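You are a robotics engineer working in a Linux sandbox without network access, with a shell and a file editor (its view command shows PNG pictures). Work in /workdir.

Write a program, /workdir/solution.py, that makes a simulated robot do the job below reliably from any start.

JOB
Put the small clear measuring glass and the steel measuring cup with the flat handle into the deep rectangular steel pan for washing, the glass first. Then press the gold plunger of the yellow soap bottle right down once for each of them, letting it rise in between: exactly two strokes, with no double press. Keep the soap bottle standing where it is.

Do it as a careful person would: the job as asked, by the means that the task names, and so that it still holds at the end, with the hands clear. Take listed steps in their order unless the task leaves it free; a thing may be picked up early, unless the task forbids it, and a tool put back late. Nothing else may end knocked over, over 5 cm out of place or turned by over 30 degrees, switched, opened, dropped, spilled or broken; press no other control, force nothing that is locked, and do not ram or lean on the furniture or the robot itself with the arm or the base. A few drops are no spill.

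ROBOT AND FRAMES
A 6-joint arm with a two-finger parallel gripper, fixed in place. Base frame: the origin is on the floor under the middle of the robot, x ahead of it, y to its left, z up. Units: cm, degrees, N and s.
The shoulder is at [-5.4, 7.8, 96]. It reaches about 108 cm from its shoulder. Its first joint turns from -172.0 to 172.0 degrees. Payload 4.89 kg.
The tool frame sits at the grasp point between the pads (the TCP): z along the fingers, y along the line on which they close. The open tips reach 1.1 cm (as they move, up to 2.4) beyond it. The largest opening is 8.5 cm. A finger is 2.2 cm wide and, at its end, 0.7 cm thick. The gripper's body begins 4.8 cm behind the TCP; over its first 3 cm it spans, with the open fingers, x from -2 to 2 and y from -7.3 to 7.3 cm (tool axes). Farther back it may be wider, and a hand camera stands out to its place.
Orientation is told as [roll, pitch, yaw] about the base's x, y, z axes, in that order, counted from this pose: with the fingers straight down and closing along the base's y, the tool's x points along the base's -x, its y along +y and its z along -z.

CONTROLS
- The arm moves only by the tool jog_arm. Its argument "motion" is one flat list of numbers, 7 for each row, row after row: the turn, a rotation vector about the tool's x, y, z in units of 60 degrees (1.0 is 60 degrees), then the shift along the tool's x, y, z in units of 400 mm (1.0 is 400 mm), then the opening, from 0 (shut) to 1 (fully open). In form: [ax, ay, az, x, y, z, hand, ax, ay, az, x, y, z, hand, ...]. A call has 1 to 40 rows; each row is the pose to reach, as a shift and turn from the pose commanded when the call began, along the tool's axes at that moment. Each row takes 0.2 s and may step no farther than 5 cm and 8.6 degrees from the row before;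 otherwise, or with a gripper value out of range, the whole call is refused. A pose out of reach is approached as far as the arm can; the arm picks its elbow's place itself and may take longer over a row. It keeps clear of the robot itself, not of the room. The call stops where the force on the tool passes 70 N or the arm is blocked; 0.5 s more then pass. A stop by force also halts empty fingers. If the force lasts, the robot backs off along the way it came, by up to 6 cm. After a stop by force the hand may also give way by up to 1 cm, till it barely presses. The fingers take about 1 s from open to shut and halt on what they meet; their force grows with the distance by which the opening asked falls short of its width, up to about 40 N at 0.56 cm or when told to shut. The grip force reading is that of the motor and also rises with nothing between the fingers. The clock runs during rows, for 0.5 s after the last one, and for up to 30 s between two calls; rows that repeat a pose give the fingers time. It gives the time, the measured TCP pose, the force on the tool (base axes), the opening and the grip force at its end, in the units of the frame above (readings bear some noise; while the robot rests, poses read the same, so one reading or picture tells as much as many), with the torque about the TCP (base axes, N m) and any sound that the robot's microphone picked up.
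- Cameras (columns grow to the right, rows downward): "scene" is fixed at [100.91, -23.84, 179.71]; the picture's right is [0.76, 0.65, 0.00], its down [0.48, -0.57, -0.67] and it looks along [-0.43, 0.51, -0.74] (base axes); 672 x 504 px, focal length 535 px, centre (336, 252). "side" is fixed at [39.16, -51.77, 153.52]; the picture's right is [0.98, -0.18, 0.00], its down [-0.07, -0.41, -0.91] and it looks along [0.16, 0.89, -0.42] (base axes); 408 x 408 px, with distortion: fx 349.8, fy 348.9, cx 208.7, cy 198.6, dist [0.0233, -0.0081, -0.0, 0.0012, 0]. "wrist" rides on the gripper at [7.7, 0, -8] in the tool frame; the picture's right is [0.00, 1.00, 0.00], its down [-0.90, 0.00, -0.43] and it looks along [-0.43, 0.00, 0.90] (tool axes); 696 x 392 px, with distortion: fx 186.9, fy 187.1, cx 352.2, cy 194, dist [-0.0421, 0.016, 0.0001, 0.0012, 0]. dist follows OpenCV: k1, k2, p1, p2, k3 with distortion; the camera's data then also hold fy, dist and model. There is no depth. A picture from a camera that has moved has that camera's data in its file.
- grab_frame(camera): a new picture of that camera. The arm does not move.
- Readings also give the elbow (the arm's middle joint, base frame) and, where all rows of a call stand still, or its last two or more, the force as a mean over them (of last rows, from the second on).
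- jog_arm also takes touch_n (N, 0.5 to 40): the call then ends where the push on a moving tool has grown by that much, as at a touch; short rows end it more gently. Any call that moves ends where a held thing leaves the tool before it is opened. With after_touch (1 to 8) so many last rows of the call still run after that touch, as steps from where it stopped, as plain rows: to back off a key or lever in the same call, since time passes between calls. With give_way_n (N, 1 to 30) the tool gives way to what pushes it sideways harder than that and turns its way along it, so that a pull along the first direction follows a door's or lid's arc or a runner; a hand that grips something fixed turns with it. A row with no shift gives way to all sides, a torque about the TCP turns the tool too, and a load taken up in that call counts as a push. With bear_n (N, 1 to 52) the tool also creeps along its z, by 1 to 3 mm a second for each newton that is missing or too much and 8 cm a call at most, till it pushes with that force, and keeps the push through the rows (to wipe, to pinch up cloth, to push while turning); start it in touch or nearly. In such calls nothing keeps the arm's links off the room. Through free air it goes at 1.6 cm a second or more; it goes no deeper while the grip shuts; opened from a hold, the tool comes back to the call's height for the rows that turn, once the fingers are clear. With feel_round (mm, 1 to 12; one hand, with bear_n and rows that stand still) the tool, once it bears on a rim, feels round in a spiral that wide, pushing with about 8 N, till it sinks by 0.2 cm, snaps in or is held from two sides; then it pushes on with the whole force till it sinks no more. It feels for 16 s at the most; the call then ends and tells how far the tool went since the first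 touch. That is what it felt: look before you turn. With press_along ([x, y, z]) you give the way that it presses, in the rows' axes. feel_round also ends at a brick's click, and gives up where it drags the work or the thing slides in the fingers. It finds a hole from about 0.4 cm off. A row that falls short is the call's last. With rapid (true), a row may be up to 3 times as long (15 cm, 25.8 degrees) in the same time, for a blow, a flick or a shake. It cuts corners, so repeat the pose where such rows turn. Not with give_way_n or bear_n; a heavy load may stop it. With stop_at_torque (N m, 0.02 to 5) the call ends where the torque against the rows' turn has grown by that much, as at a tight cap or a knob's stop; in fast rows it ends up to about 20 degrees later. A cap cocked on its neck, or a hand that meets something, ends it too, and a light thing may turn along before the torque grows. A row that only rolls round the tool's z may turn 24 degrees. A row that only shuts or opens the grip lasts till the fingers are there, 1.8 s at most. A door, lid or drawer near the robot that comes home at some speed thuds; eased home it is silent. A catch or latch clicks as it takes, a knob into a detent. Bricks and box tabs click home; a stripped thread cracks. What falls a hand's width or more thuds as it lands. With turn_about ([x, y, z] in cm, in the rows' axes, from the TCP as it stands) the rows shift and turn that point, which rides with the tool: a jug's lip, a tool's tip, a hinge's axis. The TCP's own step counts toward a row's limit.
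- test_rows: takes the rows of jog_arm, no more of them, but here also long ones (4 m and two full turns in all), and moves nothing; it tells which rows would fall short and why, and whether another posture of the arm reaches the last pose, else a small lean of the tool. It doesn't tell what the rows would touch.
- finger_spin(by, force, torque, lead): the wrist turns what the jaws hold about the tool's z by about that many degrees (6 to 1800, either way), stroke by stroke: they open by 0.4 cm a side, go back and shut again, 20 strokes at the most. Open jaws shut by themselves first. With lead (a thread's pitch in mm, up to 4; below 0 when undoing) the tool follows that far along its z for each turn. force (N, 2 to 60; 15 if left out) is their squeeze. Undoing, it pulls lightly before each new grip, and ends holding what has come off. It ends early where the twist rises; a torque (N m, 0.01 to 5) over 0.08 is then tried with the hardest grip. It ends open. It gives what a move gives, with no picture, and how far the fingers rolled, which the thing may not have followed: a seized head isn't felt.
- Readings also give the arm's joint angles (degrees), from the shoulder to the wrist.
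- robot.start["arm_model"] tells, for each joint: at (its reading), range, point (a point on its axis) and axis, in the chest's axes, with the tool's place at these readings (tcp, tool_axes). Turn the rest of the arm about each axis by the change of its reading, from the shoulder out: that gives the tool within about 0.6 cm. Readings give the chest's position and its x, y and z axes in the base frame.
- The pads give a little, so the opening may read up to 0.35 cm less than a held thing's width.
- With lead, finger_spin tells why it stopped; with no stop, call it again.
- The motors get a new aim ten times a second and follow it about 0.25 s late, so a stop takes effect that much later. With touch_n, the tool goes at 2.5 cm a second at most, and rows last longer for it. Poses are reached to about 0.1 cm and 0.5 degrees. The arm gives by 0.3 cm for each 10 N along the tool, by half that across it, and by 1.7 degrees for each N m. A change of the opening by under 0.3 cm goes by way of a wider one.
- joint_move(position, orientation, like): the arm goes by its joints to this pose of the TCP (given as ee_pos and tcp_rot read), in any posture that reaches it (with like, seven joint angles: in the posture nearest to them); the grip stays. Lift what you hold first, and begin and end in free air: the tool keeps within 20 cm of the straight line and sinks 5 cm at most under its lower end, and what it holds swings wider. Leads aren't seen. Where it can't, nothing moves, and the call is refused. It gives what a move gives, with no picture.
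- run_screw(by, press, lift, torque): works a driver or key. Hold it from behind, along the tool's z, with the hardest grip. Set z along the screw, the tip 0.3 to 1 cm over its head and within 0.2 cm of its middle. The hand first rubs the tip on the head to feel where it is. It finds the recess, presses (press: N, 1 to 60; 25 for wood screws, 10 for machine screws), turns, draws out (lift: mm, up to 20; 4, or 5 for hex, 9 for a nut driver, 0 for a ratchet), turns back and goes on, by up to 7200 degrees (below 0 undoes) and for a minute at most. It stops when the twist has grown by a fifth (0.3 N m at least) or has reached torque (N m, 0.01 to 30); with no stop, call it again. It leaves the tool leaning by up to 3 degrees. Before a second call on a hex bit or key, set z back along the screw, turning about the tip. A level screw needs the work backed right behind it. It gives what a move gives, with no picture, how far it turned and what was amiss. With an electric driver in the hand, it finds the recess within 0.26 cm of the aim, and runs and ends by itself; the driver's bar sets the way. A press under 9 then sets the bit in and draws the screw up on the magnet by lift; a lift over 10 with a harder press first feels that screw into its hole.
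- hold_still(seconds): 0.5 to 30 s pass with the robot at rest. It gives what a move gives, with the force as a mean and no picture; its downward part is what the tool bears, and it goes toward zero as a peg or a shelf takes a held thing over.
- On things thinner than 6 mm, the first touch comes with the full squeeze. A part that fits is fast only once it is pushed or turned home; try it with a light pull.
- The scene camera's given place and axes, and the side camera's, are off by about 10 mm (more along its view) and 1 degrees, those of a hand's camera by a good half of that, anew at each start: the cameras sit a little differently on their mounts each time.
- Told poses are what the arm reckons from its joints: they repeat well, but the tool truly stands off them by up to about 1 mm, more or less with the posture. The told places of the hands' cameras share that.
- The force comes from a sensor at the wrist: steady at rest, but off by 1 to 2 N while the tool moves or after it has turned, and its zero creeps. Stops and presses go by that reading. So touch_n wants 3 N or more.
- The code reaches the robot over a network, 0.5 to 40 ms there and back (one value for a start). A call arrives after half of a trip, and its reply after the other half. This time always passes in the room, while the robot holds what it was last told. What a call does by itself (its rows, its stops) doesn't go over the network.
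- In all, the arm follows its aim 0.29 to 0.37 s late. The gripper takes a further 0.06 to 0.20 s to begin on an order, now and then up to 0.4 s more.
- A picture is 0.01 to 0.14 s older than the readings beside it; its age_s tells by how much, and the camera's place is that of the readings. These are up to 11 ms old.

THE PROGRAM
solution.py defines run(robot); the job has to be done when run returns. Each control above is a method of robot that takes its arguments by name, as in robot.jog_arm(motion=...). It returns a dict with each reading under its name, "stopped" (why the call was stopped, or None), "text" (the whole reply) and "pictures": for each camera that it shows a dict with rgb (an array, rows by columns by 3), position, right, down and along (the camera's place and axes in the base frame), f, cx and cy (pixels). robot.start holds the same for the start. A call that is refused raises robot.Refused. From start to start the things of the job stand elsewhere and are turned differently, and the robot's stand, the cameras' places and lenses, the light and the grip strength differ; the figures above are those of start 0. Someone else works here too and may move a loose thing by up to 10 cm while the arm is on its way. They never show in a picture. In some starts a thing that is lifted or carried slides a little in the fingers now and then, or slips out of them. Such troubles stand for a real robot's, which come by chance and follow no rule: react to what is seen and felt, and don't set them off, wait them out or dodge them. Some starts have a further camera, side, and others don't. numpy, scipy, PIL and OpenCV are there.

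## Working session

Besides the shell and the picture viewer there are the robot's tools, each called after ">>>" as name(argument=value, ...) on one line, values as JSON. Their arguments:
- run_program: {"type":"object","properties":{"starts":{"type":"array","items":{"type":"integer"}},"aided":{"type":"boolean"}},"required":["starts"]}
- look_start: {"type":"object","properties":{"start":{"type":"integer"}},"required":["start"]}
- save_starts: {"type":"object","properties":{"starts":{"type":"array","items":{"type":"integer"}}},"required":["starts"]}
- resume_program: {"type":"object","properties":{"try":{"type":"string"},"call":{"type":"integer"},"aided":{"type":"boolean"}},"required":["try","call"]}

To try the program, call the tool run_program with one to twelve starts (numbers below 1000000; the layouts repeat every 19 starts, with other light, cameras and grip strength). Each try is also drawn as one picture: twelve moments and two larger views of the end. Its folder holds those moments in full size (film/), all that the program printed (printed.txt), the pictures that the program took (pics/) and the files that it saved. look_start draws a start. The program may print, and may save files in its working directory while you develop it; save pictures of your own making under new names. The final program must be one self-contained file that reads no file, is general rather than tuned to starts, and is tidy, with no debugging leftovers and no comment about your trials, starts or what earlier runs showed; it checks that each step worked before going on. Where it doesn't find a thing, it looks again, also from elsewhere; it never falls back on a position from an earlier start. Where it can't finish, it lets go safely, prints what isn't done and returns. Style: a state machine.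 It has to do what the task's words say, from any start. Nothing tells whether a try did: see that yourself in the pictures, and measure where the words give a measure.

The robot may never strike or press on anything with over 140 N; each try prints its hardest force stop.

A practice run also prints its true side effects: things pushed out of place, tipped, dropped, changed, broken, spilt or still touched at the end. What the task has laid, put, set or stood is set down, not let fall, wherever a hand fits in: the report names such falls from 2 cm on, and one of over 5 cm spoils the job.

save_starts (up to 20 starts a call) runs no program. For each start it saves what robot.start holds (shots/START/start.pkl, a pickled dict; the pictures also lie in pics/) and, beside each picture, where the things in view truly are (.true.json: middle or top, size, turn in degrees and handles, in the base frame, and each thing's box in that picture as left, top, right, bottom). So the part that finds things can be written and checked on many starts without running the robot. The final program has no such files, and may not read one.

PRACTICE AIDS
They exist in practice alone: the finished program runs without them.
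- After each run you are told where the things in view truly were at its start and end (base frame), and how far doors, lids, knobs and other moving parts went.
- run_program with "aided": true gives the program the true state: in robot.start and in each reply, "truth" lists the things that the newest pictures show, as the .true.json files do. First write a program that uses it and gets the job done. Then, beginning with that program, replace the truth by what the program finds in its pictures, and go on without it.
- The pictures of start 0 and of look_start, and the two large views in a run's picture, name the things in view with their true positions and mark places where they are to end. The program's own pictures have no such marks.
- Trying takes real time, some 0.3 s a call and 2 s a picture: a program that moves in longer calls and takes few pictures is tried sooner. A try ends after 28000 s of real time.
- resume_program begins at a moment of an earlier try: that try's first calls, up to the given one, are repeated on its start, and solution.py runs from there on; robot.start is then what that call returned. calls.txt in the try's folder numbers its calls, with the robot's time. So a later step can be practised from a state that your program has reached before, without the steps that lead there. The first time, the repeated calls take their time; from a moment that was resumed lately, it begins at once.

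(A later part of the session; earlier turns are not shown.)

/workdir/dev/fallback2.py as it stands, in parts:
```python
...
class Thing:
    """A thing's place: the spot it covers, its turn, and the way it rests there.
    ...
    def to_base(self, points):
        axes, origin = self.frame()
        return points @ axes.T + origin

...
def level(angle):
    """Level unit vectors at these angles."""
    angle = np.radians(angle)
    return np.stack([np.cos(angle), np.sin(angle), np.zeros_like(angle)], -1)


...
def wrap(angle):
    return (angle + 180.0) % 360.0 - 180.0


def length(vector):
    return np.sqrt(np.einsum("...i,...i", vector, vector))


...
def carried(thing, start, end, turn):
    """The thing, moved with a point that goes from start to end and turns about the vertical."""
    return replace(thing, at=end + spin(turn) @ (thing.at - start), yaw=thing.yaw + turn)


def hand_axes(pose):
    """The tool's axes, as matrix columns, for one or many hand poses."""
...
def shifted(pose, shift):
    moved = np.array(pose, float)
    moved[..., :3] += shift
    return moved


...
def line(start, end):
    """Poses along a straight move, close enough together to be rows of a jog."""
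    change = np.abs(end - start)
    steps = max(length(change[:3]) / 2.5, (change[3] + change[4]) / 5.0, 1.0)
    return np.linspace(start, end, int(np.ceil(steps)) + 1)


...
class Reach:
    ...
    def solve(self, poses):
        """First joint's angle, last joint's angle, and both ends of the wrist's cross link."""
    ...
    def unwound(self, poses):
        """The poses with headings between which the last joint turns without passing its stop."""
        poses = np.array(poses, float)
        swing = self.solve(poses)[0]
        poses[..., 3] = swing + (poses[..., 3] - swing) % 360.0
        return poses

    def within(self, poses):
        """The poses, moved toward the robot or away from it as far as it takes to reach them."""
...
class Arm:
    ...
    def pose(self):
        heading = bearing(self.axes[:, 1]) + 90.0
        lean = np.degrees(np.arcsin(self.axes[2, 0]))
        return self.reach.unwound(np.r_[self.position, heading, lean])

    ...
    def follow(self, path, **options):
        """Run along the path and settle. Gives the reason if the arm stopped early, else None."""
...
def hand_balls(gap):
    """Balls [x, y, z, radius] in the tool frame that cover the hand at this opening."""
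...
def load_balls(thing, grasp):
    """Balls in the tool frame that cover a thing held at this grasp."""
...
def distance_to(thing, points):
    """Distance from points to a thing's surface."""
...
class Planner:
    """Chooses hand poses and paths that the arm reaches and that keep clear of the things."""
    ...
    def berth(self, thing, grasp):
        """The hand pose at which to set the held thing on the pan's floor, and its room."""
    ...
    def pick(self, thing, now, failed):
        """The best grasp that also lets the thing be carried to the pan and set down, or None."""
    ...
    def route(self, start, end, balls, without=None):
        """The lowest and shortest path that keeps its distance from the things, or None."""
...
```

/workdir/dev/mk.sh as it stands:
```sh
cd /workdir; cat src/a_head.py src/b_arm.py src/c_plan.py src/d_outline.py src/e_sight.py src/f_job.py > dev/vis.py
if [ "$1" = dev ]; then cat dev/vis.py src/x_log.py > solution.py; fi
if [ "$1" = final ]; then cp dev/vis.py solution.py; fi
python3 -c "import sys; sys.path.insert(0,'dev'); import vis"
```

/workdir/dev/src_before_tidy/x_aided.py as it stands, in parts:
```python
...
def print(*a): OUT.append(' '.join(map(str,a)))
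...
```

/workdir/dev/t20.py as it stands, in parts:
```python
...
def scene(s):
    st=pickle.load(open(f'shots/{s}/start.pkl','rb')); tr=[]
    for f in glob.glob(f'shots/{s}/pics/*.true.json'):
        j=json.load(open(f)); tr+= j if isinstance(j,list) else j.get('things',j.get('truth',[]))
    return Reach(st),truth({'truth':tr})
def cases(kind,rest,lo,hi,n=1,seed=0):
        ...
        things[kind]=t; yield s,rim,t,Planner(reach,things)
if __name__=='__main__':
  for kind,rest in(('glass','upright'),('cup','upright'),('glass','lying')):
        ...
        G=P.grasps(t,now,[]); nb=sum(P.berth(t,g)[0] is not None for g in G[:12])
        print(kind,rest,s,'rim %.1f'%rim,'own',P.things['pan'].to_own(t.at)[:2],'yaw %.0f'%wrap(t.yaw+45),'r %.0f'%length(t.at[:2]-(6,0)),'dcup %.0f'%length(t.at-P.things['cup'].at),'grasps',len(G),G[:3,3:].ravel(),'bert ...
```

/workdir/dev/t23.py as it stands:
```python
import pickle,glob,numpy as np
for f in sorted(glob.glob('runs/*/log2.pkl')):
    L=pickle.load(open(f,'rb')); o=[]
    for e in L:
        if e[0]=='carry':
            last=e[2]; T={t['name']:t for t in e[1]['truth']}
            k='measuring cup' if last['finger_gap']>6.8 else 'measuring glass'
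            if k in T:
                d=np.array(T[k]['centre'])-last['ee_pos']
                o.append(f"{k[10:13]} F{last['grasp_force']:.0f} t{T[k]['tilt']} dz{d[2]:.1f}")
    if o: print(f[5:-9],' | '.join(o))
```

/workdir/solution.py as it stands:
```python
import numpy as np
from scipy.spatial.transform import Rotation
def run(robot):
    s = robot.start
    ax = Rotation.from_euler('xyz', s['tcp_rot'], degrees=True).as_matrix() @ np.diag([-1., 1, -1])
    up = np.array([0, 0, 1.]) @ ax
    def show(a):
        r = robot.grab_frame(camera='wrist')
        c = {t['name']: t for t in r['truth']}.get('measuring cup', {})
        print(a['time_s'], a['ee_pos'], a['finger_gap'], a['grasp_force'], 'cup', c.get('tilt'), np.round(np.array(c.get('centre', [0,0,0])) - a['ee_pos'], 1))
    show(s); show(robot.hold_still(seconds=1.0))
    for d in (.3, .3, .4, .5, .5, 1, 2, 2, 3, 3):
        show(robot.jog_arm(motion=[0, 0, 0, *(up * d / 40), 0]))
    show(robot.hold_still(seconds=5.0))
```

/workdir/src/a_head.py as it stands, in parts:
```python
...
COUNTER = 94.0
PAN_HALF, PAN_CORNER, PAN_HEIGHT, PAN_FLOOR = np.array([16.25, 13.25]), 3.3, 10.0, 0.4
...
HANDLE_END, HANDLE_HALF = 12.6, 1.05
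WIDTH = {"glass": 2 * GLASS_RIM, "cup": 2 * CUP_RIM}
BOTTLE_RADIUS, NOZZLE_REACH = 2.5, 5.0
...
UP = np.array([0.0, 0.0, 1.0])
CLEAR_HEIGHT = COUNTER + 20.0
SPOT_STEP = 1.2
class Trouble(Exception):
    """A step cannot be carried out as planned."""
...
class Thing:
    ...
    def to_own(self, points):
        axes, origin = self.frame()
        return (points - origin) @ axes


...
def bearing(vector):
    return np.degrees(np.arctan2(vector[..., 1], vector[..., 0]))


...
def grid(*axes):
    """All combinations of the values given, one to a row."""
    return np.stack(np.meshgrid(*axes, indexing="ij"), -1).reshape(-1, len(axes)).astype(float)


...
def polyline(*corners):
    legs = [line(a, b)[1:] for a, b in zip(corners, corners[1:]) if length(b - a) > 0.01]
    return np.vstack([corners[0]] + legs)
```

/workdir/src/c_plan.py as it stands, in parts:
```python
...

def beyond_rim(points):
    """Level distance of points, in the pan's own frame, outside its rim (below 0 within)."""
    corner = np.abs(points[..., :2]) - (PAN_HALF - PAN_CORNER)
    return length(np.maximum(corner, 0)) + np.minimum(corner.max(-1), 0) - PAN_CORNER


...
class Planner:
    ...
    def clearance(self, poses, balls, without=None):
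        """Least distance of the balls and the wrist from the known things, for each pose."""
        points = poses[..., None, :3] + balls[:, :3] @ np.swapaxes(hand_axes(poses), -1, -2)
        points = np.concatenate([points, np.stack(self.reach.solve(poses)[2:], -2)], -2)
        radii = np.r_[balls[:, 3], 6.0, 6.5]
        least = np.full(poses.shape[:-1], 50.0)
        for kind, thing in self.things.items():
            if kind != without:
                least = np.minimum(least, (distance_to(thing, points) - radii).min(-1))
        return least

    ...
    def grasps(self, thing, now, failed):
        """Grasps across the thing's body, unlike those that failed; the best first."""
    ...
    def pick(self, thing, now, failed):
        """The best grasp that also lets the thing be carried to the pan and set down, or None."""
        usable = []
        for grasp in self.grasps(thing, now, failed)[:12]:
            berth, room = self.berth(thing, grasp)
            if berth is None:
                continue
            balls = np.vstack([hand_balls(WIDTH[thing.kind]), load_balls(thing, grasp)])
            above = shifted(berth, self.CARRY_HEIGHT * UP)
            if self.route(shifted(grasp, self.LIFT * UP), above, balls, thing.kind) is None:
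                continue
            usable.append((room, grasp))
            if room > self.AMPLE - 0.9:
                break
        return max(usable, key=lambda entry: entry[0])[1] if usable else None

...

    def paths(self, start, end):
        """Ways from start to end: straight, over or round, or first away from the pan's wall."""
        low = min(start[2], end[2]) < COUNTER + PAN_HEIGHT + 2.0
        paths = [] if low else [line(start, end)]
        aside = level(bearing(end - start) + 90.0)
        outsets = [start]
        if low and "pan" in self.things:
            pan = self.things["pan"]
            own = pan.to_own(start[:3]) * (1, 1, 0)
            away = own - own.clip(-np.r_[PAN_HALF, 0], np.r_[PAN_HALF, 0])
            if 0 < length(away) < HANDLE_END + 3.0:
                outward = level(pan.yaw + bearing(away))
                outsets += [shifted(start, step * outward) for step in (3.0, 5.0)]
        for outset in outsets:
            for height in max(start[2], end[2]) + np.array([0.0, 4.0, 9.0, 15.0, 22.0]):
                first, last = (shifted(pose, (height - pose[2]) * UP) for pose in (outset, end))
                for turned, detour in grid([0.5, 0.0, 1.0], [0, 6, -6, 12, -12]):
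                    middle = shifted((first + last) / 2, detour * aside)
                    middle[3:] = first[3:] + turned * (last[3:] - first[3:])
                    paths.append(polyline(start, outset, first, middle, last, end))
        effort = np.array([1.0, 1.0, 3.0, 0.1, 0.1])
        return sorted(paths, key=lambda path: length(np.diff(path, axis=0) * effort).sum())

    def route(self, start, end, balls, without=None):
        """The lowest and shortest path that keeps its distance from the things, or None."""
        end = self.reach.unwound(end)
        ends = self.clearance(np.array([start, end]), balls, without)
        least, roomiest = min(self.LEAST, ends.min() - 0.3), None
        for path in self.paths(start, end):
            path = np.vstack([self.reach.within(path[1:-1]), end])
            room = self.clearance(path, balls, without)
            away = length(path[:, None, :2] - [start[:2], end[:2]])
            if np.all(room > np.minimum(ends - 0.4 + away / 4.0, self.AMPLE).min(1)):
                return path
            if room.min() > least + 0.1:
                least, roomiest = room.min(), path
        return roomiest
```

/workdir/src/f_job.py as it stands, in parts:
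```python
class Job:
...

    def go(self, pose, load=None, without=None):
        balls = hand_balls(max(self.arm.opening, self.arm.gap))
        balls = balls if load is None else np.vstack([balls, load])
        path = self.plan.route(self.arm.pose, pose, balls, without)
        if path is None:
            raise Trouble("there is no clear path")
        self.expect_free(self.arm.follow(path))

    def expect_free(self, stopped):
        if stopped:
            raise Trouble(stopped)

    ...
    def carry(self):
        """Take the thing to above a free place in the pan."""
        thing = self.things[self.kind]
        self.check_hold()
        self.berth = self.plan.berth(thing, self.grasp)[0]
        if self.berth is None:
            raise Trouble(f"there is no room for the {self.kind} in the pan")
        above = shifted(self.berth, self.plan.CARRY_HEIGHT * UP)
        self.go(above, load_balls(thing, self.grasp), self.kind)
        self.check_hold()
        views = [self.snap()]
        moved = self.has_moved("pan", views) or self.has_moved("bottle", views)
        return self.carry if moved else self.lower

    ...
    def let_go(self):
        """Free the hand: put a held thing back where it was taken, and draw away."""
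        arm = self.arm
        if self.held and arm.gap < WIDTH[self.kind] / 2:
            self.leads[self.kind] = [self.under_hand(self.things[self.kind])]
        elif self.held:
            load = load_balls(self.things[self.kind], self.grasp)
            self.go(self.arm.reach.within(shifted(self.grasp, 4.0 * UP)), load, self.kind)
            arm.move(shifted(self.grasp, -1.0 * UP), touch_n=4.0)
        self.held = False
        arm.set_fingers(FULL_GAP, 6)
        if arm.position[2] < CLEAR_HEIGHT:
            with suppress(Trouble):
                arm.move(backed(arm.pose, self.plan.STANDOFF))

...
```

>>> resume_program(try="018_start121", call=44, aided=true)

```text
start 121: the program ran to its end; ended at 134 s after 25 calls; force stops 0; side effects: measuring cup is still touched; picture: runs/020_start121/film.png
truly, at the start (base frame, cm): measuring glass middle [78.8, 12.3, 98.2], turned 94.0 degrees; steel pan middle [68.4, 47.6, 99.0], turned -45.0 degrees; measuring cup middle [89.7, 29.4, 96.6], turned 45.0 degrees; soap pump middle [79.3, 44.2, 110.8], slid to -0.0 (shut 0.0, open 1.2)
truly, at the end (base frame, cm): measuring glass middle [64.3, 53.9, 98.6], turned 134.0 degrees; steel pan middle [68.4, 47.6, 99.0], turned -45.0 degrees; measuring cup middle [89.1, 28.9, 106.4], turned 45.0 degrees; soap pump middle [79.3, 44.2, 110.8], slid to -0.0 (shut 0.0, open 1.2); soap bottle middle [80.0, 44.4, 101.3], turned -45.0 degrees; front right hob knob middle [103.1, 42.0, 95.6], turned to 0.0 degrees (shut 0.0, open 240.0); front left hob knob middle [108.8, 47.6, 95.6], turned to 0.0 degrees (shut 0.0, open 240.0); butter dish middle [102.2, 62.8, 96.8], turned -45.0 degrees
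truly, parts that move: soap pump slides from 0 (shut) to 12 (open) mm: -0 at the start, -0 to -0 on the way, -0 at the end; front right hob knob turns from 0 (shut) to 240 (open) degrees: 0 at the start, 0 to 0 on the way, 0 at the end; front left hob knob turns from 0 (shut) to 240 (open) degrees: 0 at the start, 0 to 0 on the way, 0 at the end
117.7 [86.65, 26.4, 96.28] 7.68 21.7 cup 0 [3.  3.  0.3]
119.2 [86.65, 26.39, 96.28] 7.68 22.3 cup 0 [3.  3.  0.3]
120.1 [86.64, 26.36, 96.55] 7.68 21.7 cup 0 [3.1 3.  0.4]
121.0 [86.65, 26.37, 96.84] 7.68 21.6 cup 0 [3.  3.  0.4]
121.8 [86.66, 26.4, 97.34] 7.72 22.2 cup 11 [ 2.6  2.6 -0.9]
122.7 [86.64, 26.38, 97.78] 7.75 22.0 cup 11 [ 2.7  2.6 -1. ]
123.6 [86.66, 26.4, 98.3] 7.75 21.8 cup 11 [ 2.6  2.6 -0.9]
124.5 [86.68, 26.41, 99.33] 7.75 21.7 cup 11 [ 2.6  2.6 -0.9]
125.3 [86.68, 26.43, 101.2] 7.75 21.7 cup 11 [ 2.6  2.6 -0.9]
126.2 [86.7, 26.43, 103.31] 7.75 22.0 cup 11 [ 2.6  2.6 -0.9]
127.1 [86.68, 26.4, 106.25] 7.75 22.3 cup 11 [ 2.6  2.6 -1. ]
128.0 [86.53, 26.35, 107.31] 7.75 21.8 cup 11 [ 2.6  2.5 -0.9]
133.5 [86.52, 26.35, 107.31] 7.75 21.9 cup 11 [ 2.6  2.5 -0.9]
```

```bash
cd /workdir && cat > dev/t24.py <<'E'
from t20 import *
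import time
def slid(balls,kind,g,th):
    ax=hand_axes(g); P=balls[:,:3]@ax.T
    if kind=='glass': P=P-4.1*UP
    else:
        s=np.sign(level(th.yaw)@ax[:,0]); piv=2.6*UP
        P=Rotation.from_rotvec(-s*25*ax[:,1]*np.sign(np.cross(ax[:,1],ax[:,0])[2]),degrees=True).apply(P-piv)+piv-1.2*UP
    return np.c_[P@ax,balls[:,3]]
def check(P,th,s,quiet=False):
    t0=time.time()
    g=P.pick(th,np.r_[th.at,200,0],[])
    if g is None: return None
    b,room=P.berth(th,g); L=load_balls(th,g); S=slid(L,th.kind,g,th)
    if hasattr(P,'haul'): path=P.haul(th,g,shifted(g,2*UP),shifted(b,P.CARRY_HEIGHT*UP))
    else: path=P.route(shifted(g,2*UP),shifted(b,P.CARRY_HEIGHT*UP),np.vstack([hand_balls(7.8),L]),th.kind)
    low=line(path[-1],shifted(b,2*UP))
    def cl(path,B,k):
        pts=path[:,None,:3]+B[:,:3]@np.swapaxes(hand_axes(path),-1,-2)
        if k=='col': return (length((pts-P.things['bottle'].at)[...,:2])-B[:,3]-5).min()
        return (distance_to(P.things[k],pts)-B[:,3]).min() if k!=th.kind else 9
    r=[cl(path,S,'pan'),cl(path,S,'bottle'),cl(path,L,'col'),cl(low,S,'pan'),cl(low,S,'bottle'),cl(low,S,'glass'),room,path[:,2].max()-g[2],time.time()-t0]
    if not quiet: print(s,th.kind,np.array(r),g[3:],b[3:])
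    return r,carried(th,g[:3],b[:3],b[3]-g[3])
if __name__=='__main__':
  print('carry: pan bottle column | lower: pan bottle glass | room, rise, time')
  R={'glass':[],'cup':[]}; rng=np.random.default_rng(0); none=0
  for rep in range(3):
    for s in range(19):
        reach,T=scene(s); things={k:T[k] for k in('pan','bottle','cup','glass')}; P=Planner(reach,things)
        for k in('glass','cup'):
            if rep:
                for _ in range(100):
                    t=replace(T[k],at=T[k].at+rng.uniform(4,10)*level(rng.uniform(0,360)),yaw=T[k].yaw+rng.uniform(-30,30)*(k=='cup'))
                    g=np.r_[t.at,0,0]; B=load_balls(t,g); Q=t.at+B[:,:3]@hand_axes(g).T
                    if min((distance_to(o,Q)-B[:,3]).min() for n,o in things.items() if n!=k)>2 and length(t.at[:2]-(6,0))<97: things[k]=t; break
            o=check(P,things[k],s,True)
            if o is None: none+=1; print('none',rep,s,k); things[k]=Thing('glass',T['pan'].to_base(np.array([-7.5,4.5,.4]))); continue
            R[k].append(o[0]); things[k]=o[1]
  for k in R:
    a=np.array(R[k]); print(k,len(a)); [print('  ',q,np.percentile(a,q,0)) for q in(0,10,25,50,100)]
E
python3 dev/t24.py
```

```text
carry: pan bottle column | lower: pan bottle glass | room, rise, time
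none 2 7 cup
glass 57
   0 [-0.5  1.  -7.4  3.8  8.5  9.   2.2 13.9  0.3]
   10 [-0.5  1.  -6.6  3.8  8.5  9.   2.2 13.9  0.4]
   25 [-0.5  1.  -4.7  3.8  8.5  9.   2.5 13.9  0.5]
   50 [-0.5  2.6  2.6  3.8  8.6  9.   2.6 13.9  0.5]
   100 [ 5.3  6.8  6.8  5.3 10.5  9.   2.6 22.9  0.6]
cup 56
   0 [ 1.6 -1.7 -5.7  1.8  1.7  1.   1.4 13.9  0.2]
   10 [ 1.9 -0.7 -3.4  2.2  2.7  1.1  1.6 13.9  0.2]
   25 [ 2.   2.2  1.7  2.4  2.8  1.1  1.6 13.9  0.2]
   50 [ 2.   2.8  2.4  2.4  3.9  2.   1.6 13.9  0.3]
   100 [ 4.9  5.8  5.7  4.5  6.2  4.7  2.  22.9  1.6]
```

```bash
cd /workdir && python3 - <<'E'
def sub(f, a, b):
    s = open('src/'+f).read(); assert s.count(a) == 1, (f, a, s.count(a)); open('src/'+f, 'w').write(s.replace(a, b))
C,F='c_plan.py','f_job.py'
sub(C, '''def beyond_rim(points):''', '''def sagging(load, grasp):
    """The load's balls, and more below them for a thing that slides or droops in the fingers."""
    down = -UP @ hand_axes(grasp)
    drop = np.outer(SLIDE + DROOP * length(np.cross(load[:, :3], down)), np.r_[down, 0.0])
    return np.vstack([load, load + drop / 2, load + drop])


def ball_centres(poses, balls):
    return poses[..., None, :3] + balls[:, :3] @ np.swapaxes(hand_axes(poses), -1, -2)


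def effort(path):
    """A path's length, in which climbing counts most and turning least."""
    return length(np.diff(path, axis=0) * (1.0, 1.0, 3.0, 0.1, 0.1)).sum()


def beyond_rim(points):''')
sub(C, '''        points = poses[..., None, :3] + balls[:, :3] @ np.swapaxes(hand_axes(poses), -1, -2)
        points = np.concatenate([points, np.stack(self.reach.solve(poses)[2:], -2)], -2)
''', '''        wrist = np.stack(self.reach.solve(poses)[2:], -2)
        points = np.concatenate([ball_centres(poses, balls), wrist], -2)
''')
sub(C, '''            balls = np.vstack([hand_balls(WIDTH[thing.kind]), load_balls(thing, grasp)])
            above = shifted(berth, self.CARRY_HEIGHT * UP)
            if self.route(shifted(grasp, self.LIFT * UP), above, balls, thing.kind) is None:
''', '''            above = shifted(berth, self.CARRY_HEIGHT * UP)
            if self.haul(shifted(grasp, self.LIFT * UP), above, thing, grasp) is None:
''')
s=open('src/'+C).read()
i=s.index('    def paths(self, start, end):')
s=s[:i]+'''    def paths(self, start, end):
        """Ways from start to end: straight, over or round, or first away from the pan's wall."""
        end = self.reach.unwound(end)
        low = min(start[2], end[2]) < COUNTER + PAN_HEIGHT + 2.0
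        paths = [] if low else [line(start, end)]
        aside = level(bearing(end - start) + 90.0)
        outsets = [start]
        if low and "pan" in self.things:
            pan = self.things["pan"]
            own = pan.to_own(start[:3]) * (1, 1, 0)
            away = own - own.clip(-np.r_[PAN_HALF, 0], np.r_[PAN_HALF, 0])
            if 0 < length(away) < HANDLE_END + 3.0:
                outward = level(pan.yaw + bearing(away))
                outsets += [shifted(start, step * outward) for step in (3.0, 5.0)]
        for outset in outsets:
            for height in max(start[2], end[2]) + np.array([0.0, 3.0, 6.0, 10.0, 15.0, 22.0]):
                first, last = (shifted(pose, (height - pose[2]) * UP) for pose in (outset, end))
                for turned, detour in grid([0.5, 0.0, 1.0], [0, 5, -5, 10, -10, 15, -15]):
                    middle = shifted((first + last) / 2, detour * aside)
                    middle[3:] = first[3:] + turned * (last[3:] - first[3:])
                    paths.append(polyline(start, outset, first, middle, last, end))
        return paths

    def first_clear(self, paths, balls, without):
        """The first of the paths that keeps its distance from the things, else the roomiest."""
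        ends = paths[0][[0, -1]]
        at_ends = self.clearance(ends, balls, without)
        least, roomiest = min(self.LEAST, at_ends.min() - 0.3), None
        for path in paths:
            path = np.vstack([self.reach.within(path[1:-1]), ends[1]])
            room = self.clearance(path, balls, without)
            away = length(path[:, None, :2] - ends[:, :2])
            if np.all(room > np.minimum(at_ends - 0.4 + away / 4.0, self.AMPLE).min(1)):
                return path
            if room.min() > least + 0.1:
                least, roomiest = room.min(), path
        return roomiest

    def route(self, start, end, gap, without=None):
        """The lowest and shortest clear path for the empty hand, or None."""
        paths = sorted(self.paths(start, end), key=effort)
        return self.first_clear(paths, hand_balls(gap), without)

    def haul(self, start, end, thing, grasp):
        """A clear path for a held thing, round the bottle rather than over it, or None."""
        hand, load = hand_balls(WIDTH[thing.kind]), load_balls(thing, grasp)

        def overhang(path):
            offsets = (ball_centres(path, load) - self.things["bottle"].at)[..., :2]
            return np.max(NOZZLE_REACH + self.AMPLE + load[:, 3] - length(offsets), initial=0.0)

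        paths = sorted(self.paths(start, end), key=lambda path: effort(path) + 6.0 * overhang(path))
        return self.first_clear(paths, np.vstack([hand, sagging(load, grasp)]), thing.kind)
'''
open('src/'+C,'w').write(s)
sub('a_head.py', '''CLEAR_HEIGHT =''', '''# A held thing may sink in the fingers by this much, and by this much more for each cm of overhang.
SLIDE, DROOP = 3.0, 0.4
CLEAR_HEIGHT =''')
sub(F, '''    def go(self, pose, load=None, without=None):
        balls = hand_balls(max(self.arm.opening, self.arm.gap))
        balls = balls if load is None else np.vstack([balls, load])
        path = self.plan.route(self.arm.pose, pose, balls, without)
        if path is None:
            raise Trouble("there is no clear path")
        self.expect_free(self.arm.follow(path))
''', '''    def go(self, pose, without=None):
        """Take the hand, with whatever it holds, to the pose by a clear path."""
        arm = self.arm
        if self.held:
            path = self.plan.haul(arm.pose, pose, self.things[self.kind], self.grasp)
        else:
            path = self.plan.route(arm.pose, pose, max(arm.opening, arm.gap), without)
        if path is None:
            raise Trouble("there is no clear path")
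        self.expect_free(arm.follow(path))
''')
sub(F, '''        above = shifted(self.berth, self.plan.CARRY_HEIGHT * UP)
        self.go(above, load_balls(thing, self.grasp), self.kind)
''', '''        self.go(shifted(self.berth, self.plan.CARRY_HEIGHT * UP))
''')
sub(F, '''            load = load_balls(self.things[self.kind], self.grasp)
            self.go(self.arm.reach.within(shifted(self.grasp, 4.0 * UP)), load, self.kind)
''', '''            self.go(arm.reach.within(shifted(self.grasp, 4.0 * UP)))
''')
E
sh dev/mk.sh; sed -i 's/P.haul(th,g,shifted(g,2\*UP),shifted(b,P.CARRY_HEIGHT\*UP))/P.haul(shifted(g,2*UP),shifted(b,P.CARRY_HEIGHT*UP),th,g)/' dev/t24.py; python3 dev/t24.py
```

```text
carry: pan bottle column | lower: pan bottle glass | room, rise, time
none 2 7 cup
glass 57
   0 [ 2.5  2.1 -2.2  3.8  8.5  9.   2.2 16.9  0.3]
   10 [ 2.5  2.4  0.9  3.8  8.5  9.   2.2 16.9  0.4]
   25 [ 2.5  2.7  1.9  3.8  8.5  9.   2.5 16.9  0.5]
   50 [ 2.5  3.3  2.7  3.8  8.6  9.   2.6 16.9  0.5]
   100 [ 5.3  6.9  6.8  5.3 10.5  9.   2.6 23.9  0.7]
cup 56
   0 [ 1.1  1.4 -1.   1.8  1.7  1.   1.4 16.9  0.2]
   10 [ 3.   2.3  1.9  2.2  2.7  1.1  1.6 16.9  0.2]
   25 [ 4.2  2.4  2.3  2.4  2.8  1.1  1.6 16.9  0.3]
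   50 [ 4.2  3.3  2.5  2.4  3.9  2.   1.6 16.9  0.3]
   100 [ 5.   5.1  5.   4.5  6.2  4.7  2.  23.9  2.2]
```

```bash
cd /workdir && cat > dev/t25.py <<'E'
from t20 import *
import importlib.util,sys
open('/tmp/oldvis.py','w').write(open('dev/fallback2.py').read())
sys.path.insert(0,'/tmp'); import oldvis
for kind,rest,lo,hi in(('glass','upright',2,9),('cup','upright',3,12),('glass','lying',3,12),('cup','lying left',4,12),('cup','upturned',4,12),('glass','lying',-12,-5),('cup','upright',-12,-6)):
    n=a=b=0; out=[]
    for s,rim,t,P in cases(kind,rest,lo,hi):
        now=np.r_[t.at,200,0]; n+=1
        g=P.pick(t,now,[]); a+=g is not None
        b+=oldvis.Planner(P.reach,P.things).pick(t,now,[]) is not None
        if g is not None:
            be=P.berth(t,g)[0]; p=P.haul(shifted(g,2*UP),shifted(be,13.5*UP),t,g); y=P.things['pan'].to_own(p[:,:3])[:,1]
            out.append(round(float(y.min()),0))
    print(kind,rest,lo,hi,n,'new',a,'old',b,sorted(out)[:6])
for s in range(19):
    reach,T=scene(s); things={k:T[k] for k in('pan','bottle','cup','glass')}; P=Planner(reach,things); o=[]
    for k in('glass','cup'):
        t=things[k]; g=P.pick(t,np.r_[t.at,200,0],[]); be=P.berth(t,g)[0]; p=P.haul(shifted(g,2*UP),shifted(be,13.5*UP),t,g); y=T['pan'].to_own(p[:,:3])[:,1]
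        o+=[y[0],y.min(),p[:,2].max()-g[2]]; things[k]=carried(t,g[:3],be[:3],be[3]-g[3])
    print(s,np.array(o),end='; ' if s%2==0 else '\n')
E
python3 dev/t25.py
```

```text
glass upright 2 9 19 new 10 old 11 [-18.0, -17.0, -17.0, -14.0, -12.0, 3.0]
cup upright 3 12 19 new 11 old 11 [-18.0, -14.0, -13.0, -11.0, -11.0, -9.0]
glass lying 3 12 19 new 12 old 12 [-22.0, -21.0, -21.0, -21.0, -17.0, -12.0]
cup lying left 4 12 19 new 13 old 13 [-18.0, -17.0, -17.0, -17.0, -16.0, -13.0]
cup upturned 4 12 19 new 11 old 12 [-18.0, -16.0, -14.0, -10.0, -10.0, -9.0]
glass lying -12 -5 19 new 10 old 10 [-6.0, -6.0, -4.0, -4.0, -3.0, -0.0]
cup upright -12 -6 19 new 8 old 8 [-7.0, -7.0, -6.0, -5.0, -5.0, -4.0]
0 [-16.6 -16.6  16.9  -9.2 -10.7  16.9]; 1 [-21.4 -21.4  16.9  -7.6 -10.2  16.9]
2 [ -5.8 -15.5  19.9  -0.3 -11.6  16.9]; 3 [  5.4  -9.7  23.9   0.9 -10.3  16.9]
4 [  2.3 -11.4  16.9  -2.1 -11.8  16.9]; 5 [  3.7 -10.6  16.9  -2.2 -11.8  16.9]
6 [ -3.3 -14.3  23.9  -2.5  -7.6  16.9]; 7 [-17.6 -17.6  16.9  -2.2 -17.6  23.9]
8 [ 8.5 -8.3 23.9 -5.2 -9.1 16.9]; 9 [ -5.8 -11.1  16.9  -2.2 -12.6  16.9]
10 [-17.3 -19.4  16.9  -2.1 -11.8  16.9]; 11 [-12.3 -18.4  16.9  -2.2 -11.8  16.9]
12 [ 11.    2.7  23.9  -2.5 -12.   16.9]; 13 [-10.6 -10.6  16.9  -2.1 -11.8  16.9]
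14 [-13.6 -13.9  16.9  -2.1 -11.8  16.9]; 15 [-1.6 -9.3 16.9 13.4 -9.2 23.9]
16 [-15.5 -15.5  16.9  -2.2 -11.8  16.9]; 17 [ -7.6 -16.3  16.9  10.3 -10.1  19.9]
18 [-12.7 -13.6  16.9  -3.9  -8.5  16.9]; 
```

```bash
cd /workdir && python3 - <<'E'
def sub(f, a, b):
    s = open('src/'+f).read(); assert s.count(a) == 1, (f, a, s.count(a)); open('src/'+f, 'w').write(s.replace(a, b))
sub('c_plan.py','''        return self.first_clear(paths, np.vstack([hand, sagging(load, grasp)]), thing.kind)
''','''        for balls in (sagging(load, grasp), load):
            path = self.first_clear(paths, np.vstack([hand, balls]), thing.kind)
            if path is not None:
                return path
        return None
''')
E
sh dev/mk.sh; cat > dev/t26.py <<'E'
from t20 import *
rng=np.random.default_rng(1); n=0; bad=0
for rep in range(8):
  for s in range(19):
    reach,T=scene(s); things={k:T[k] for k in('pan','bottle','cup','glass')}; P=Planner(reach,things)
    for k in('glass','cup'):
        for _ in range(100):
            t=replace(T[k],at=T[k].at+rng.uniform(6,10)*level(rng.uniform(0,360)),yaw=T[k].yaw+rng.uniform(-30,30)*(k=='cup'))
            g=np.r_[t.at,0,0]; B=load_balls(t,g); Q=t.at+B[:,:3]@hand_axes(g).T
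            if min((distance_to(o,Q)-B[:,3]).min() for m,o in things.items() if m!=k)>1.5: break
        things[k]=t; n+=1; now=np.r_[t.at,200,0]
        g=P.pick(t,now,[])
        if g is None:
            bad+=1; G=P.grasps(t,now,[])
            print(s,k,'own',T['pan'].to_own(t.at)[:2],'rim %.1f'%beyond_rim(T['pan'].to_own(t.at)),'yaw %.0f'%wrap(t.yaw+45),'r %.0f'%length(t.at[:2]-(6,0)),'dcup %.0f'%length(t.at-things['cup'].at),'grasps',len(G))
        things[k]=Thing('glass',T['pan'].to_base(np.array([-7.5,4.5,.4])))
print(bad,n)
E
timeout 560 python3 dev/t26.py
```

```text
6 cup own [20.  -8.2] rim 3.7 yaw 90 r 56 dcup 0 grasps 0
16 cup own [21.2  5.2] rim 4.9 yaw 75 r 86 dcup 0 grasps 0
9 cup own [20.4  3. ] rim 4.2 yaw -17 r 83 dcup 0 grasps 0
13 cup own [20.8  3.1] rim 4.5 yaw 68 r 78 dcup 0 grasps 0
3 cup own [19.8  1.9] rim 3.6 yaw 24 r 72 dcup 0 grasps 0
5 304
```

```bash
cd /workdir && sh dev/mk.sh dev && awk 'length>100{print FILENAME":"FNR":"length": "$0}' src/[a-f]_*.py; cat dev/brief.sh
```

```text
for f in "$@"; do echo "== $f"; grep -E '^(set|STOP|shut|down|over|   truth cup|   F)' $f/out.txt | sed -E 's/F \[[^]]*\]//g; s/stopped in row [0-9]+: the (force|held).*/\1/g; s/ +/ /g' | awk '{printf "%s | ", $0} END {print ""}'; done
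```

>>> run_program(starts=[121,116,11,48,4,38,12], aided=true)

```text
start 121: the program ran to its end; ended at 197 s after 89 calls; force stops 0; side effects: none; picture: runs/021_start121/film.png
truly, at the start (base frame, cm): measuring glass middle [78.8, 12.3, 98.2], turned 94.0 degrees; steel pan middle [68.4, 47.6, 99.0], turned -45.0 degrees; measuring cup middle [89.7, 29.4, 96.6], turned 45.0 degrees; soap pump middle [79.3, 44.2, 110.8], slid to -0.0 (shut 0.0, open 1.2)
truly, at the end (base frame, cm): measuring glass middle [63.3, 53.9, 98.6], turned 126.0 degrees; steel pan middle [68.4, 47.6, 99.0], turned -45.0 degrees; measuring cup middle [67.1, 48.1, 97.0], turned 70.0 degrees; soap pump middle [79.2, 44.2, 110.8], slid to -0.0 (shut 0.0, open 1.2); soap bottle middle [80.0, 44.4, 101.3], turned -45.0 degrees; front right hob knob middle [103.1, 42.0, 95.6], turned to 0.0 degrees (shut 0.0, open 240.0)
truly, parts that move: soap pump slides from 0 (shut) to 12 (open) mm: -0 at the start, -0 to 12 on the way, -0 at the end; front right hob knob turns from 0 (shut) to 240 (open) degrees: 0 at the start, 0 to 0 on the way, 0 at the end; front left hob knob turns from 0 (shut) to 240 (open) degrees: 0 at the start, 0 to 0 on the way, 0 at the end; rear left hob knob turns from 0 (shut) to 240 (open) degrees: 0 at the start, 0 to 0 on the way, 0 at the end
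su fi ap gr ca lo ch ne fi ap gr ca lo ch ne ai pr pr wi re | Done.

start 116: the program ran to its end; ended at 196 s after 84 calls; force stops 0; side effects: none; picture: runs/021_start116/film.png
truly, at the start (base frame, cm): measuring glass middle [89.5, 4.1, 98.2], turned -65.0 degrees; steel pan middle [48.3, 53.5, 99.0], turned -45.0 degrees; measuring cup middle [72.1, 26.1, 96.6], turned -76.0 degrees; soap pump middle [59.2, 50.1, 110.8], slid to -0.0 (shut 0.0, open 1.2)
truly, at the end (base frame, cm): measuring glass middle [44.9, 60.9, 98.6], turned -96.0 degrees; steel pan middle [48.3, 53.5, 99.0], turned -45.0 degrees; measuring cup middle [43.6, 52.8, 97.0], turned 145.0 degrees; soap pump middle [59.2, 50.1, 110.8], slid to -0.0 (shut 0.0, open 1.2); soap bottle middle [59.9, 50.4, 101.3], turned -45.0 degrees
truly, parts that move: soap pump slides from 0 (shut) to 12 (open) mm: -0 at the start, -0 to 12 on the way, -0 at the end; front right hob knob turns from 0 (shut) to 240 (open) degrees: 0 at the start, 0 to 0 on the way, 0 at the end; front left hob knob turns from 0 (shut) to 240 (open) degrees: 0 at the start, 0 to 0 on the way, 0 at the end; kitchen scale tare button slides from 0 (shut) to 2 (open) mm: -0 at the start, -0 to -0 on the way, -0 at the end
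su fi ap gr ca lo ch ne fi ap gr ca lo ch ne ai pr pr wi re | Done.

start 11: the program ran to its end; ended at 198 s after 87 calls; force stops 0; side effects: none; picture: runs/021_start11/film.png
truly, at the start (base frame, cm): measuring glass middle [93.9, -9.7, 98.2], turned 96.0 degrees; steel pan middle [57.3, 44.6, 99.0], turned -45.0 degrees; measuring cup middle [78.6, 26.4, 96.6], turned 45.0 degrees; soap pump middle [68.2, 41.1, 110.8], slid to -0.0 (shut 0.0, open 1.2)
truly, at the end (base frame, cm): measuring glass middle [56.2, 51.9, 98.6], turned 166.0 degrees; steel pan middle [57.3, 44.6, 99.0], turned -45.0 degrees; measuring cup middle [59.0, 44.7, 97.0], turned 50.0 degrees; soap pump middle [68.1, 41.1, 110.8], slid to -0.0 (shut 0.0, open 1.2); soap bottle middle [68.9, 41.4, 101.3], turned -45.0 degrees; front right hob knob middle [96.0, 35.0, 95.6], turned to 0.0 degrees (shut 0.0, open 240.0)
truly, parts that move: soap pump slides from 0 (shut) to 12 (open) mm: -0 at the start, -0 to 12 on the way, -0 at the end; front right hob knob turns from 0 (shut) to 240 (open) degrees: 0 at the start, 0 to 0 on the way, 0 at the end; front left hob knob turns from 0 (shut) to 240 (open) degrees: 0 at the start, 0 to 0 on the way, 0 at the end; rear left hob knob turns from 0 (shut) to 240 (open) degrees: 0 at the start, 0 to 0 on the way, 0 at the end
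su fi ap fi ap gr ca lo ch ne fi ap gr ca lo ch ne ai pr pr wi re | Done.

start 48: the program ran to its end; ended at 193 s after 85 calls; force stops 0; side effects: none; picture: runs/021_start48/film.png
truly, at the start (base frame, cm): measuring glass middle [87.2, -2.8, 98.2], turned -104.0 degrees; steel pan middle [68.6, 40.3, 99.0], turned -45.0 degrees; measuring cup middle [90.0, 22.1, 96.6], turned 45.0 degrees; soap pump middle [79.5, 36.8, 110.8], slid to -0.0 (shut 0.0, open 1.2)
truly, at the end (base frame, cm): measuring glass middle [65.4, 47.9, 98.6], turned -133.0 degrees; steel pan middle [68.6, 40.3, 99.0], turned -45.0 degrees; measuring cup middle [67.5, 40.0, 97.0], turned 51.0 degrees; soap pump middle [79.5, 36.8, 110.8], slid to -0.0 (shut 0.0, open 1.2); soap bottle middle [80.2, 37.1, 101.3], turned -45.0 degrees; front right hob knob middle [103.1, 34.9, 95.6], turned to 0.0 degrees (shut 0.0, open 240.0)
truly, parts that move: soap pump slides from 0 (shut) to 12 (open) mm: -0 at the start, -0 to 12 on the way, -0 at the end; front right hob knob turns from 0 (shut) to 240 (open) degrees: 0 at the start, 0 to 0 on the way, 0 at the end; front left hob knob turns from 0 (shut) to 240 (open) degrees: 0 at the start, 0 to 0 on the way, 0 at the end; rear left hob knob turns from 0 (shut) to 240 (open) degrees: 0 at the start, 0 to 0 on the way, 0 at the end
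su fi ap gr ca lo ch ne fi ap gr ca lo ch ne ai pr pr wi re | Done.

start 4: the program ran to its end; ended at 202 s after 87 calls; force stops 0; side effects: none; picture: runs/021_start4/film.png
truly, at the start (base frame, cm): measuring glass middle [94.5, 9.9, 98.2], turned -96.0 degrees; steel pan middle [59.2, 42.6, 99.0], turned -45.0 degrees; measuring cup middle [80.6, 24.4, 96.6], turned 45.0 degrees; soap pump middle [70.1, 39.1, 110.8], slid to -0.0 (shut 0.0, open 1.2)
truly, at the end (base frame, cm): measuring glass middle [57.1, 51.0, 98.6], turned 34.0 degrees; steel pan middle [59.2, 42.6, 99.0], turned -45.0 degrees; measuring cup middle [61.0, 42.8, 97.0], turned 50.0 degrees; soap pump middle [70.1, 39.1, 110.8], slid to -0.0 (shut 0.0, open 1.2); soap bottle middle [70.9, 39.4, 101.3], turned -45.0 degrees; front right hob knob middle [92.4, 38.5, 95.6], turned to 0.0 degrees (shut 0.0, open 240.0); front left hob knob middle [98.2, 44.0, 95.6], turned to 0.0 degrees (shut 0.0, open 240.0); butter dish middle [91.6, 59.2, 96.8], turned -45.0 degrees
truly, parts that move: soap pump slides from 0 (shut) to 12 (open) mm: -0 at the start, -0 to 12 on the way, -0 at the end; front right hob knob turns from 0 (shut) to 240 (open) degrees: 0 at the start, 0 to 0 on the way, 0 at the end; front left hob knob turns from 0 (shut) to 240 (open) degrees: 0 at the start, 0 to 0 on the way, 0 at the end; rear left hob knob turns from 0 (shut) to 240 (open) degrees: 0 at the start, 0 to 0 on the way, 0 at the end
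su fi ap fi ap gr ca lo ch ne fi ap gr ca lo ch ne ai pr pr wi re | Done.

start 38: the program ran to its end; ended at 204 s after 90 calls; force stops 0; side effects: none; picture: runs/021_start38/film.png
truly, at the start (base frame, cm): measuring glass middle [81.5, 3.9, 98.2], turned -167.0 degrees; steel pan middle [58.2, 50.7, 99.0], turned -45.0 degrees; measuring cup middle [71.5, 25.7, 96.6], turned -38.0 degrees; soap pump middle [69.1, 47.2, 110.8], slid to -0.0 (shut 0.0, open 1.2)
truly, at the end (base frame, cm): measuring glass middle [55.3, 58.1, 98.6], turned -162.0 degrees; steel pan middle [58.2, 50.7, 99.0], turned -45.0 degrees; measuring cup middle [58.1, 46.6, 97.0], turned -48.0 degrees; soap pump middle [69.1, 47.2, 110.8], slid to -0.0 (shut 0.0, open 1.2); soap bottle middle [69.9, 47.5, 101.3], turned -45.0 degrees
truly, parts that move: soap pump slides from 0 (shut) to 12 (open) mm: -0 at the start, -0 to 12 on the way, -0 at the end; front right hob knob turns from 0 (shut) to 240 (open) degrees: 0 at the start, 0 to 0 on the way, 0 at the end; front left hob knob turns from 0 (shut) to 240 (open) degrees: 0 at the start, 0 to 0 on the way, 0 at the end
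su fi ap fi ap gr ca lo ch ne fi ap gr ca lo ch ne ai pr pr wi re | Done.

start 12: the program ran to its end; ended at 191 s after 88 calls; force stops 0; side effects: none; picture: runs/021_start12/film.png
truly, at the start (base frame, cm): measuring glass middle [94.2, 22.9, 98.2], turned -97.0 degrees; steel pan middle [54.6, 47.6, 99.0], turned -45.0 degrees; measuring cup middle [70.9, 25.6, 96.6], turned 156.0 degrees; soap pump middle [65.5, 44.2, 110.8], slid to -0.0 (shut 0.0, open 1.2)
truly, at the end (base frame, cm): measuring glass middle [53.5, 54.9, 98.6], turned -61.0 degrees; steel pan middle [54.6, 47.6, 99.0], turned -45.0 degrees; measuring cup middle [56.4, 47.5, 97.0], turned 50.0 degrees; soap pump middle [65.5, 44.1, 110.8], slid to -0.0 (shut 0.0, open 1.2); soap bottle middle [66.3, 44.4, 101.3], turned -45.0 degrees
truly, parts that move: soap pump slides from 0 (shut) to 12 (open) mm: -0 at the start, -0 to 12 on the way, -0 at the end; front right hob knob turns from 0 (shut) to 240 (open) degrees: 0 at the start, 0 to 0 on the way, 0 at the end; front left hob knob turns from 0 (shut) to 240 (open) degrees: 0 at the start, 0 to 0 on the way, 0 at the end; rear left hob knob turns from 0 (shut) to 240 (open) degrees: 0 at the start, 0 to 0 on the way, 0 at the end; kitchen scale tare button slides from 0 (shut) to 2 (open) mm: -0 at the start, -0 to -0 on the way, -0 at the end; utensil drawer slides from 0 (shut) to 340 (open) mm: 0 at the start, 0 to 0 on the way, 0 at the end
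su fi ap fi ap gr ca lo ch ne fi ap gr ca lo ch ne ai pr pr wi re | Done.
```

```bash
cd /workdir && python3 dev/t23.py | grep ^021; for s in 11 4 38 12; do echo == $s; grep -E "truth|stop" runs/021_start$s/out.txt | cut -c1-110 | head -12; done
```

```text
021_start11 gla F29 t1 dz-1.6 | cup F30 t0 dz0.3
021_start116 gla F22 t1 dz-1.4 | cup F22 t2 dz0.2
021_start12 gla F22 t0 dz-1.6 | cup F25 t0 dz0.3
021_start121 gla F22 t3 dz-3.8 | cup F23 t17 dz-1.7
021_start38 gla F33 t0 dz-1.4 | cup F34 t1 dz0.1
021_start4 gla F22 t0 dz-1.6 | cup F23 t0 dz0.3
021_start48 gla F28 t1 dz-1.6 | cup F31 t25 dz-3.1
== 11
      truth glass [93.9 -9.7 94. ] -> [90.3 -5.3 94. ] d 5.7 yaw 97.0 tilt 0
      truth glass [90.3 -5.3 94. ] -> [ 56.2  51.9 107.9] d 68.0 yaw 166.0 tilt 1
    stop 89.4 [56.61, 52.02, 100.17] [0.0, -0.5, 0.9] 5.52 stopped in row 7: the force on the tool changed by 
      truth glass [ 56.2  51.9 107.9] -> [56.2 51.9 94.4] d 13.5 yaw 166.0 tilt 0
      truth cup [75.52 23.32 94.  ] -> [ 56.26  41.32 107.9 ] d 29.8 yaw 51.0 tilt 0
    stop 141.0 [56.28, 41.31, 96.66] [-0.4, -0.1, 1.5] 7.69 stopped in row 6: the force on the tool changed by
      truth cup [ 56.26  41.32 107.9 ] -> [56.2  41.37 94.4 ] d 13.5 yaw 50.0 tilt 0
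== 4
      truth glass [94.5  9.9 94. ] -> [95.9  2.5 94. ] d 7.5 yaw -97.0 tilt 0
      truth glass [95.9  2.5 94. ] -> [ 57.  51. 108.] d 63.7 yaw 34.0 tilt 0
    stop 87.6 [57.0, 51.48, 100.12] [-0.4, 0.2, 1.0] 5.56 stopped in row 7: the force on the tool changed by a
      truth glass [ 57.  51. 108.] -> [57.1 51.  94.4] d 13.6 yaw 34.0 tilt 0
      truth cup [77.52 21.32 94.  ] -> [ 58.2   39.37 107.9 ] d 29.9 yaw 50.0 tilt 0
    stop 142.7 [58.05, 39.36, 96.67] [0.3, 0.7, 1.7] 7.68 stopped in row 6: the force on the tool changed by a
      truth cup [ 58.2   39.37 107.9 ] -> [58.2  39.47 94.4 ] d 13.5 yaw 50.0 tilt 0
== 38
      truth glass [81.5  3.9 94. ] -> [78.5 11.4 94. ] d 8.1 yaw -165.0 tilt 0
      truth glass [78.5 11.4 94. ] -> [ 55.2  58.1 108. ] d 54.0 yaw -162.0 tilt 0
    stop 87.5 [55.25, 58.16, 100.02] [0.3, -0.3, 0.3] 5.55 stopped in row 6: the force on the tool changed by 
      truth glass [ 55.2  58.1 108. ] -> [55.3 58.1 94.4] d 13.6 yaw -162.0 tilt 0
      truth cup [68.07 28.38 94.  ] -> [ 54.99  49.73 107.7 ] d 28.5 yaw -48.0 tilt 1
    stop 144.2 [55.06, 50.26, 96.8] [0.3, 0.5, 0.4] 7.81 stopped in row 7: the force on the tool changed by as
      truth cup [ 54.99  49.73 107.7 ] -> [55.19 49.83 94.4 ] d 13.3 yaw -48.0 tilt 0
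== 12
      truth glass [94.2 22.9 94. ] -> [86.2 28.8 94. ] d 9.9 yaw -98.0 tilt 0
      truth glass [86.2 28.8 94. ] -> [ 53.6  54.8 107.9] d 44.0 yaw -58.0 tilt 0
    stop 84.8 [53.81, 54.91, 100.07] [0.2, 0.3, 0.5] 5.54 stopped in row 7: the force on the tool changed by a
      truth glass [ 53.6  54.8 107.9] -> [53.5 54.9 94.4] d 13.5 yaw -61.0 tilt 0
      truth cup [74.87 23.83 94.  ] -> [ 53.55  44.42 107.7 ] d 32.7 yaw 49.0 tilt 0
    stop 131.7 [53.66, 44.35, 96.71] [0.6, 0.1, 1.0] 7.7 stopped in row 6: the force on the tool changed by as
      truth cup [ 53.55  44.42 107.7 ] -> [53.6  44.17 94.4 ] d 13.3 yaw 50.0 tilt 0
```

```bash
cd /workdir && sh dev/mk.sh final && cp solution.py dev/fallback3.py && tail -5 solution.py
```

```text
        print("Not done: " + "; ".join(undone) if undone else "Done.")


def run(robot):
    Job(robot).run()
```

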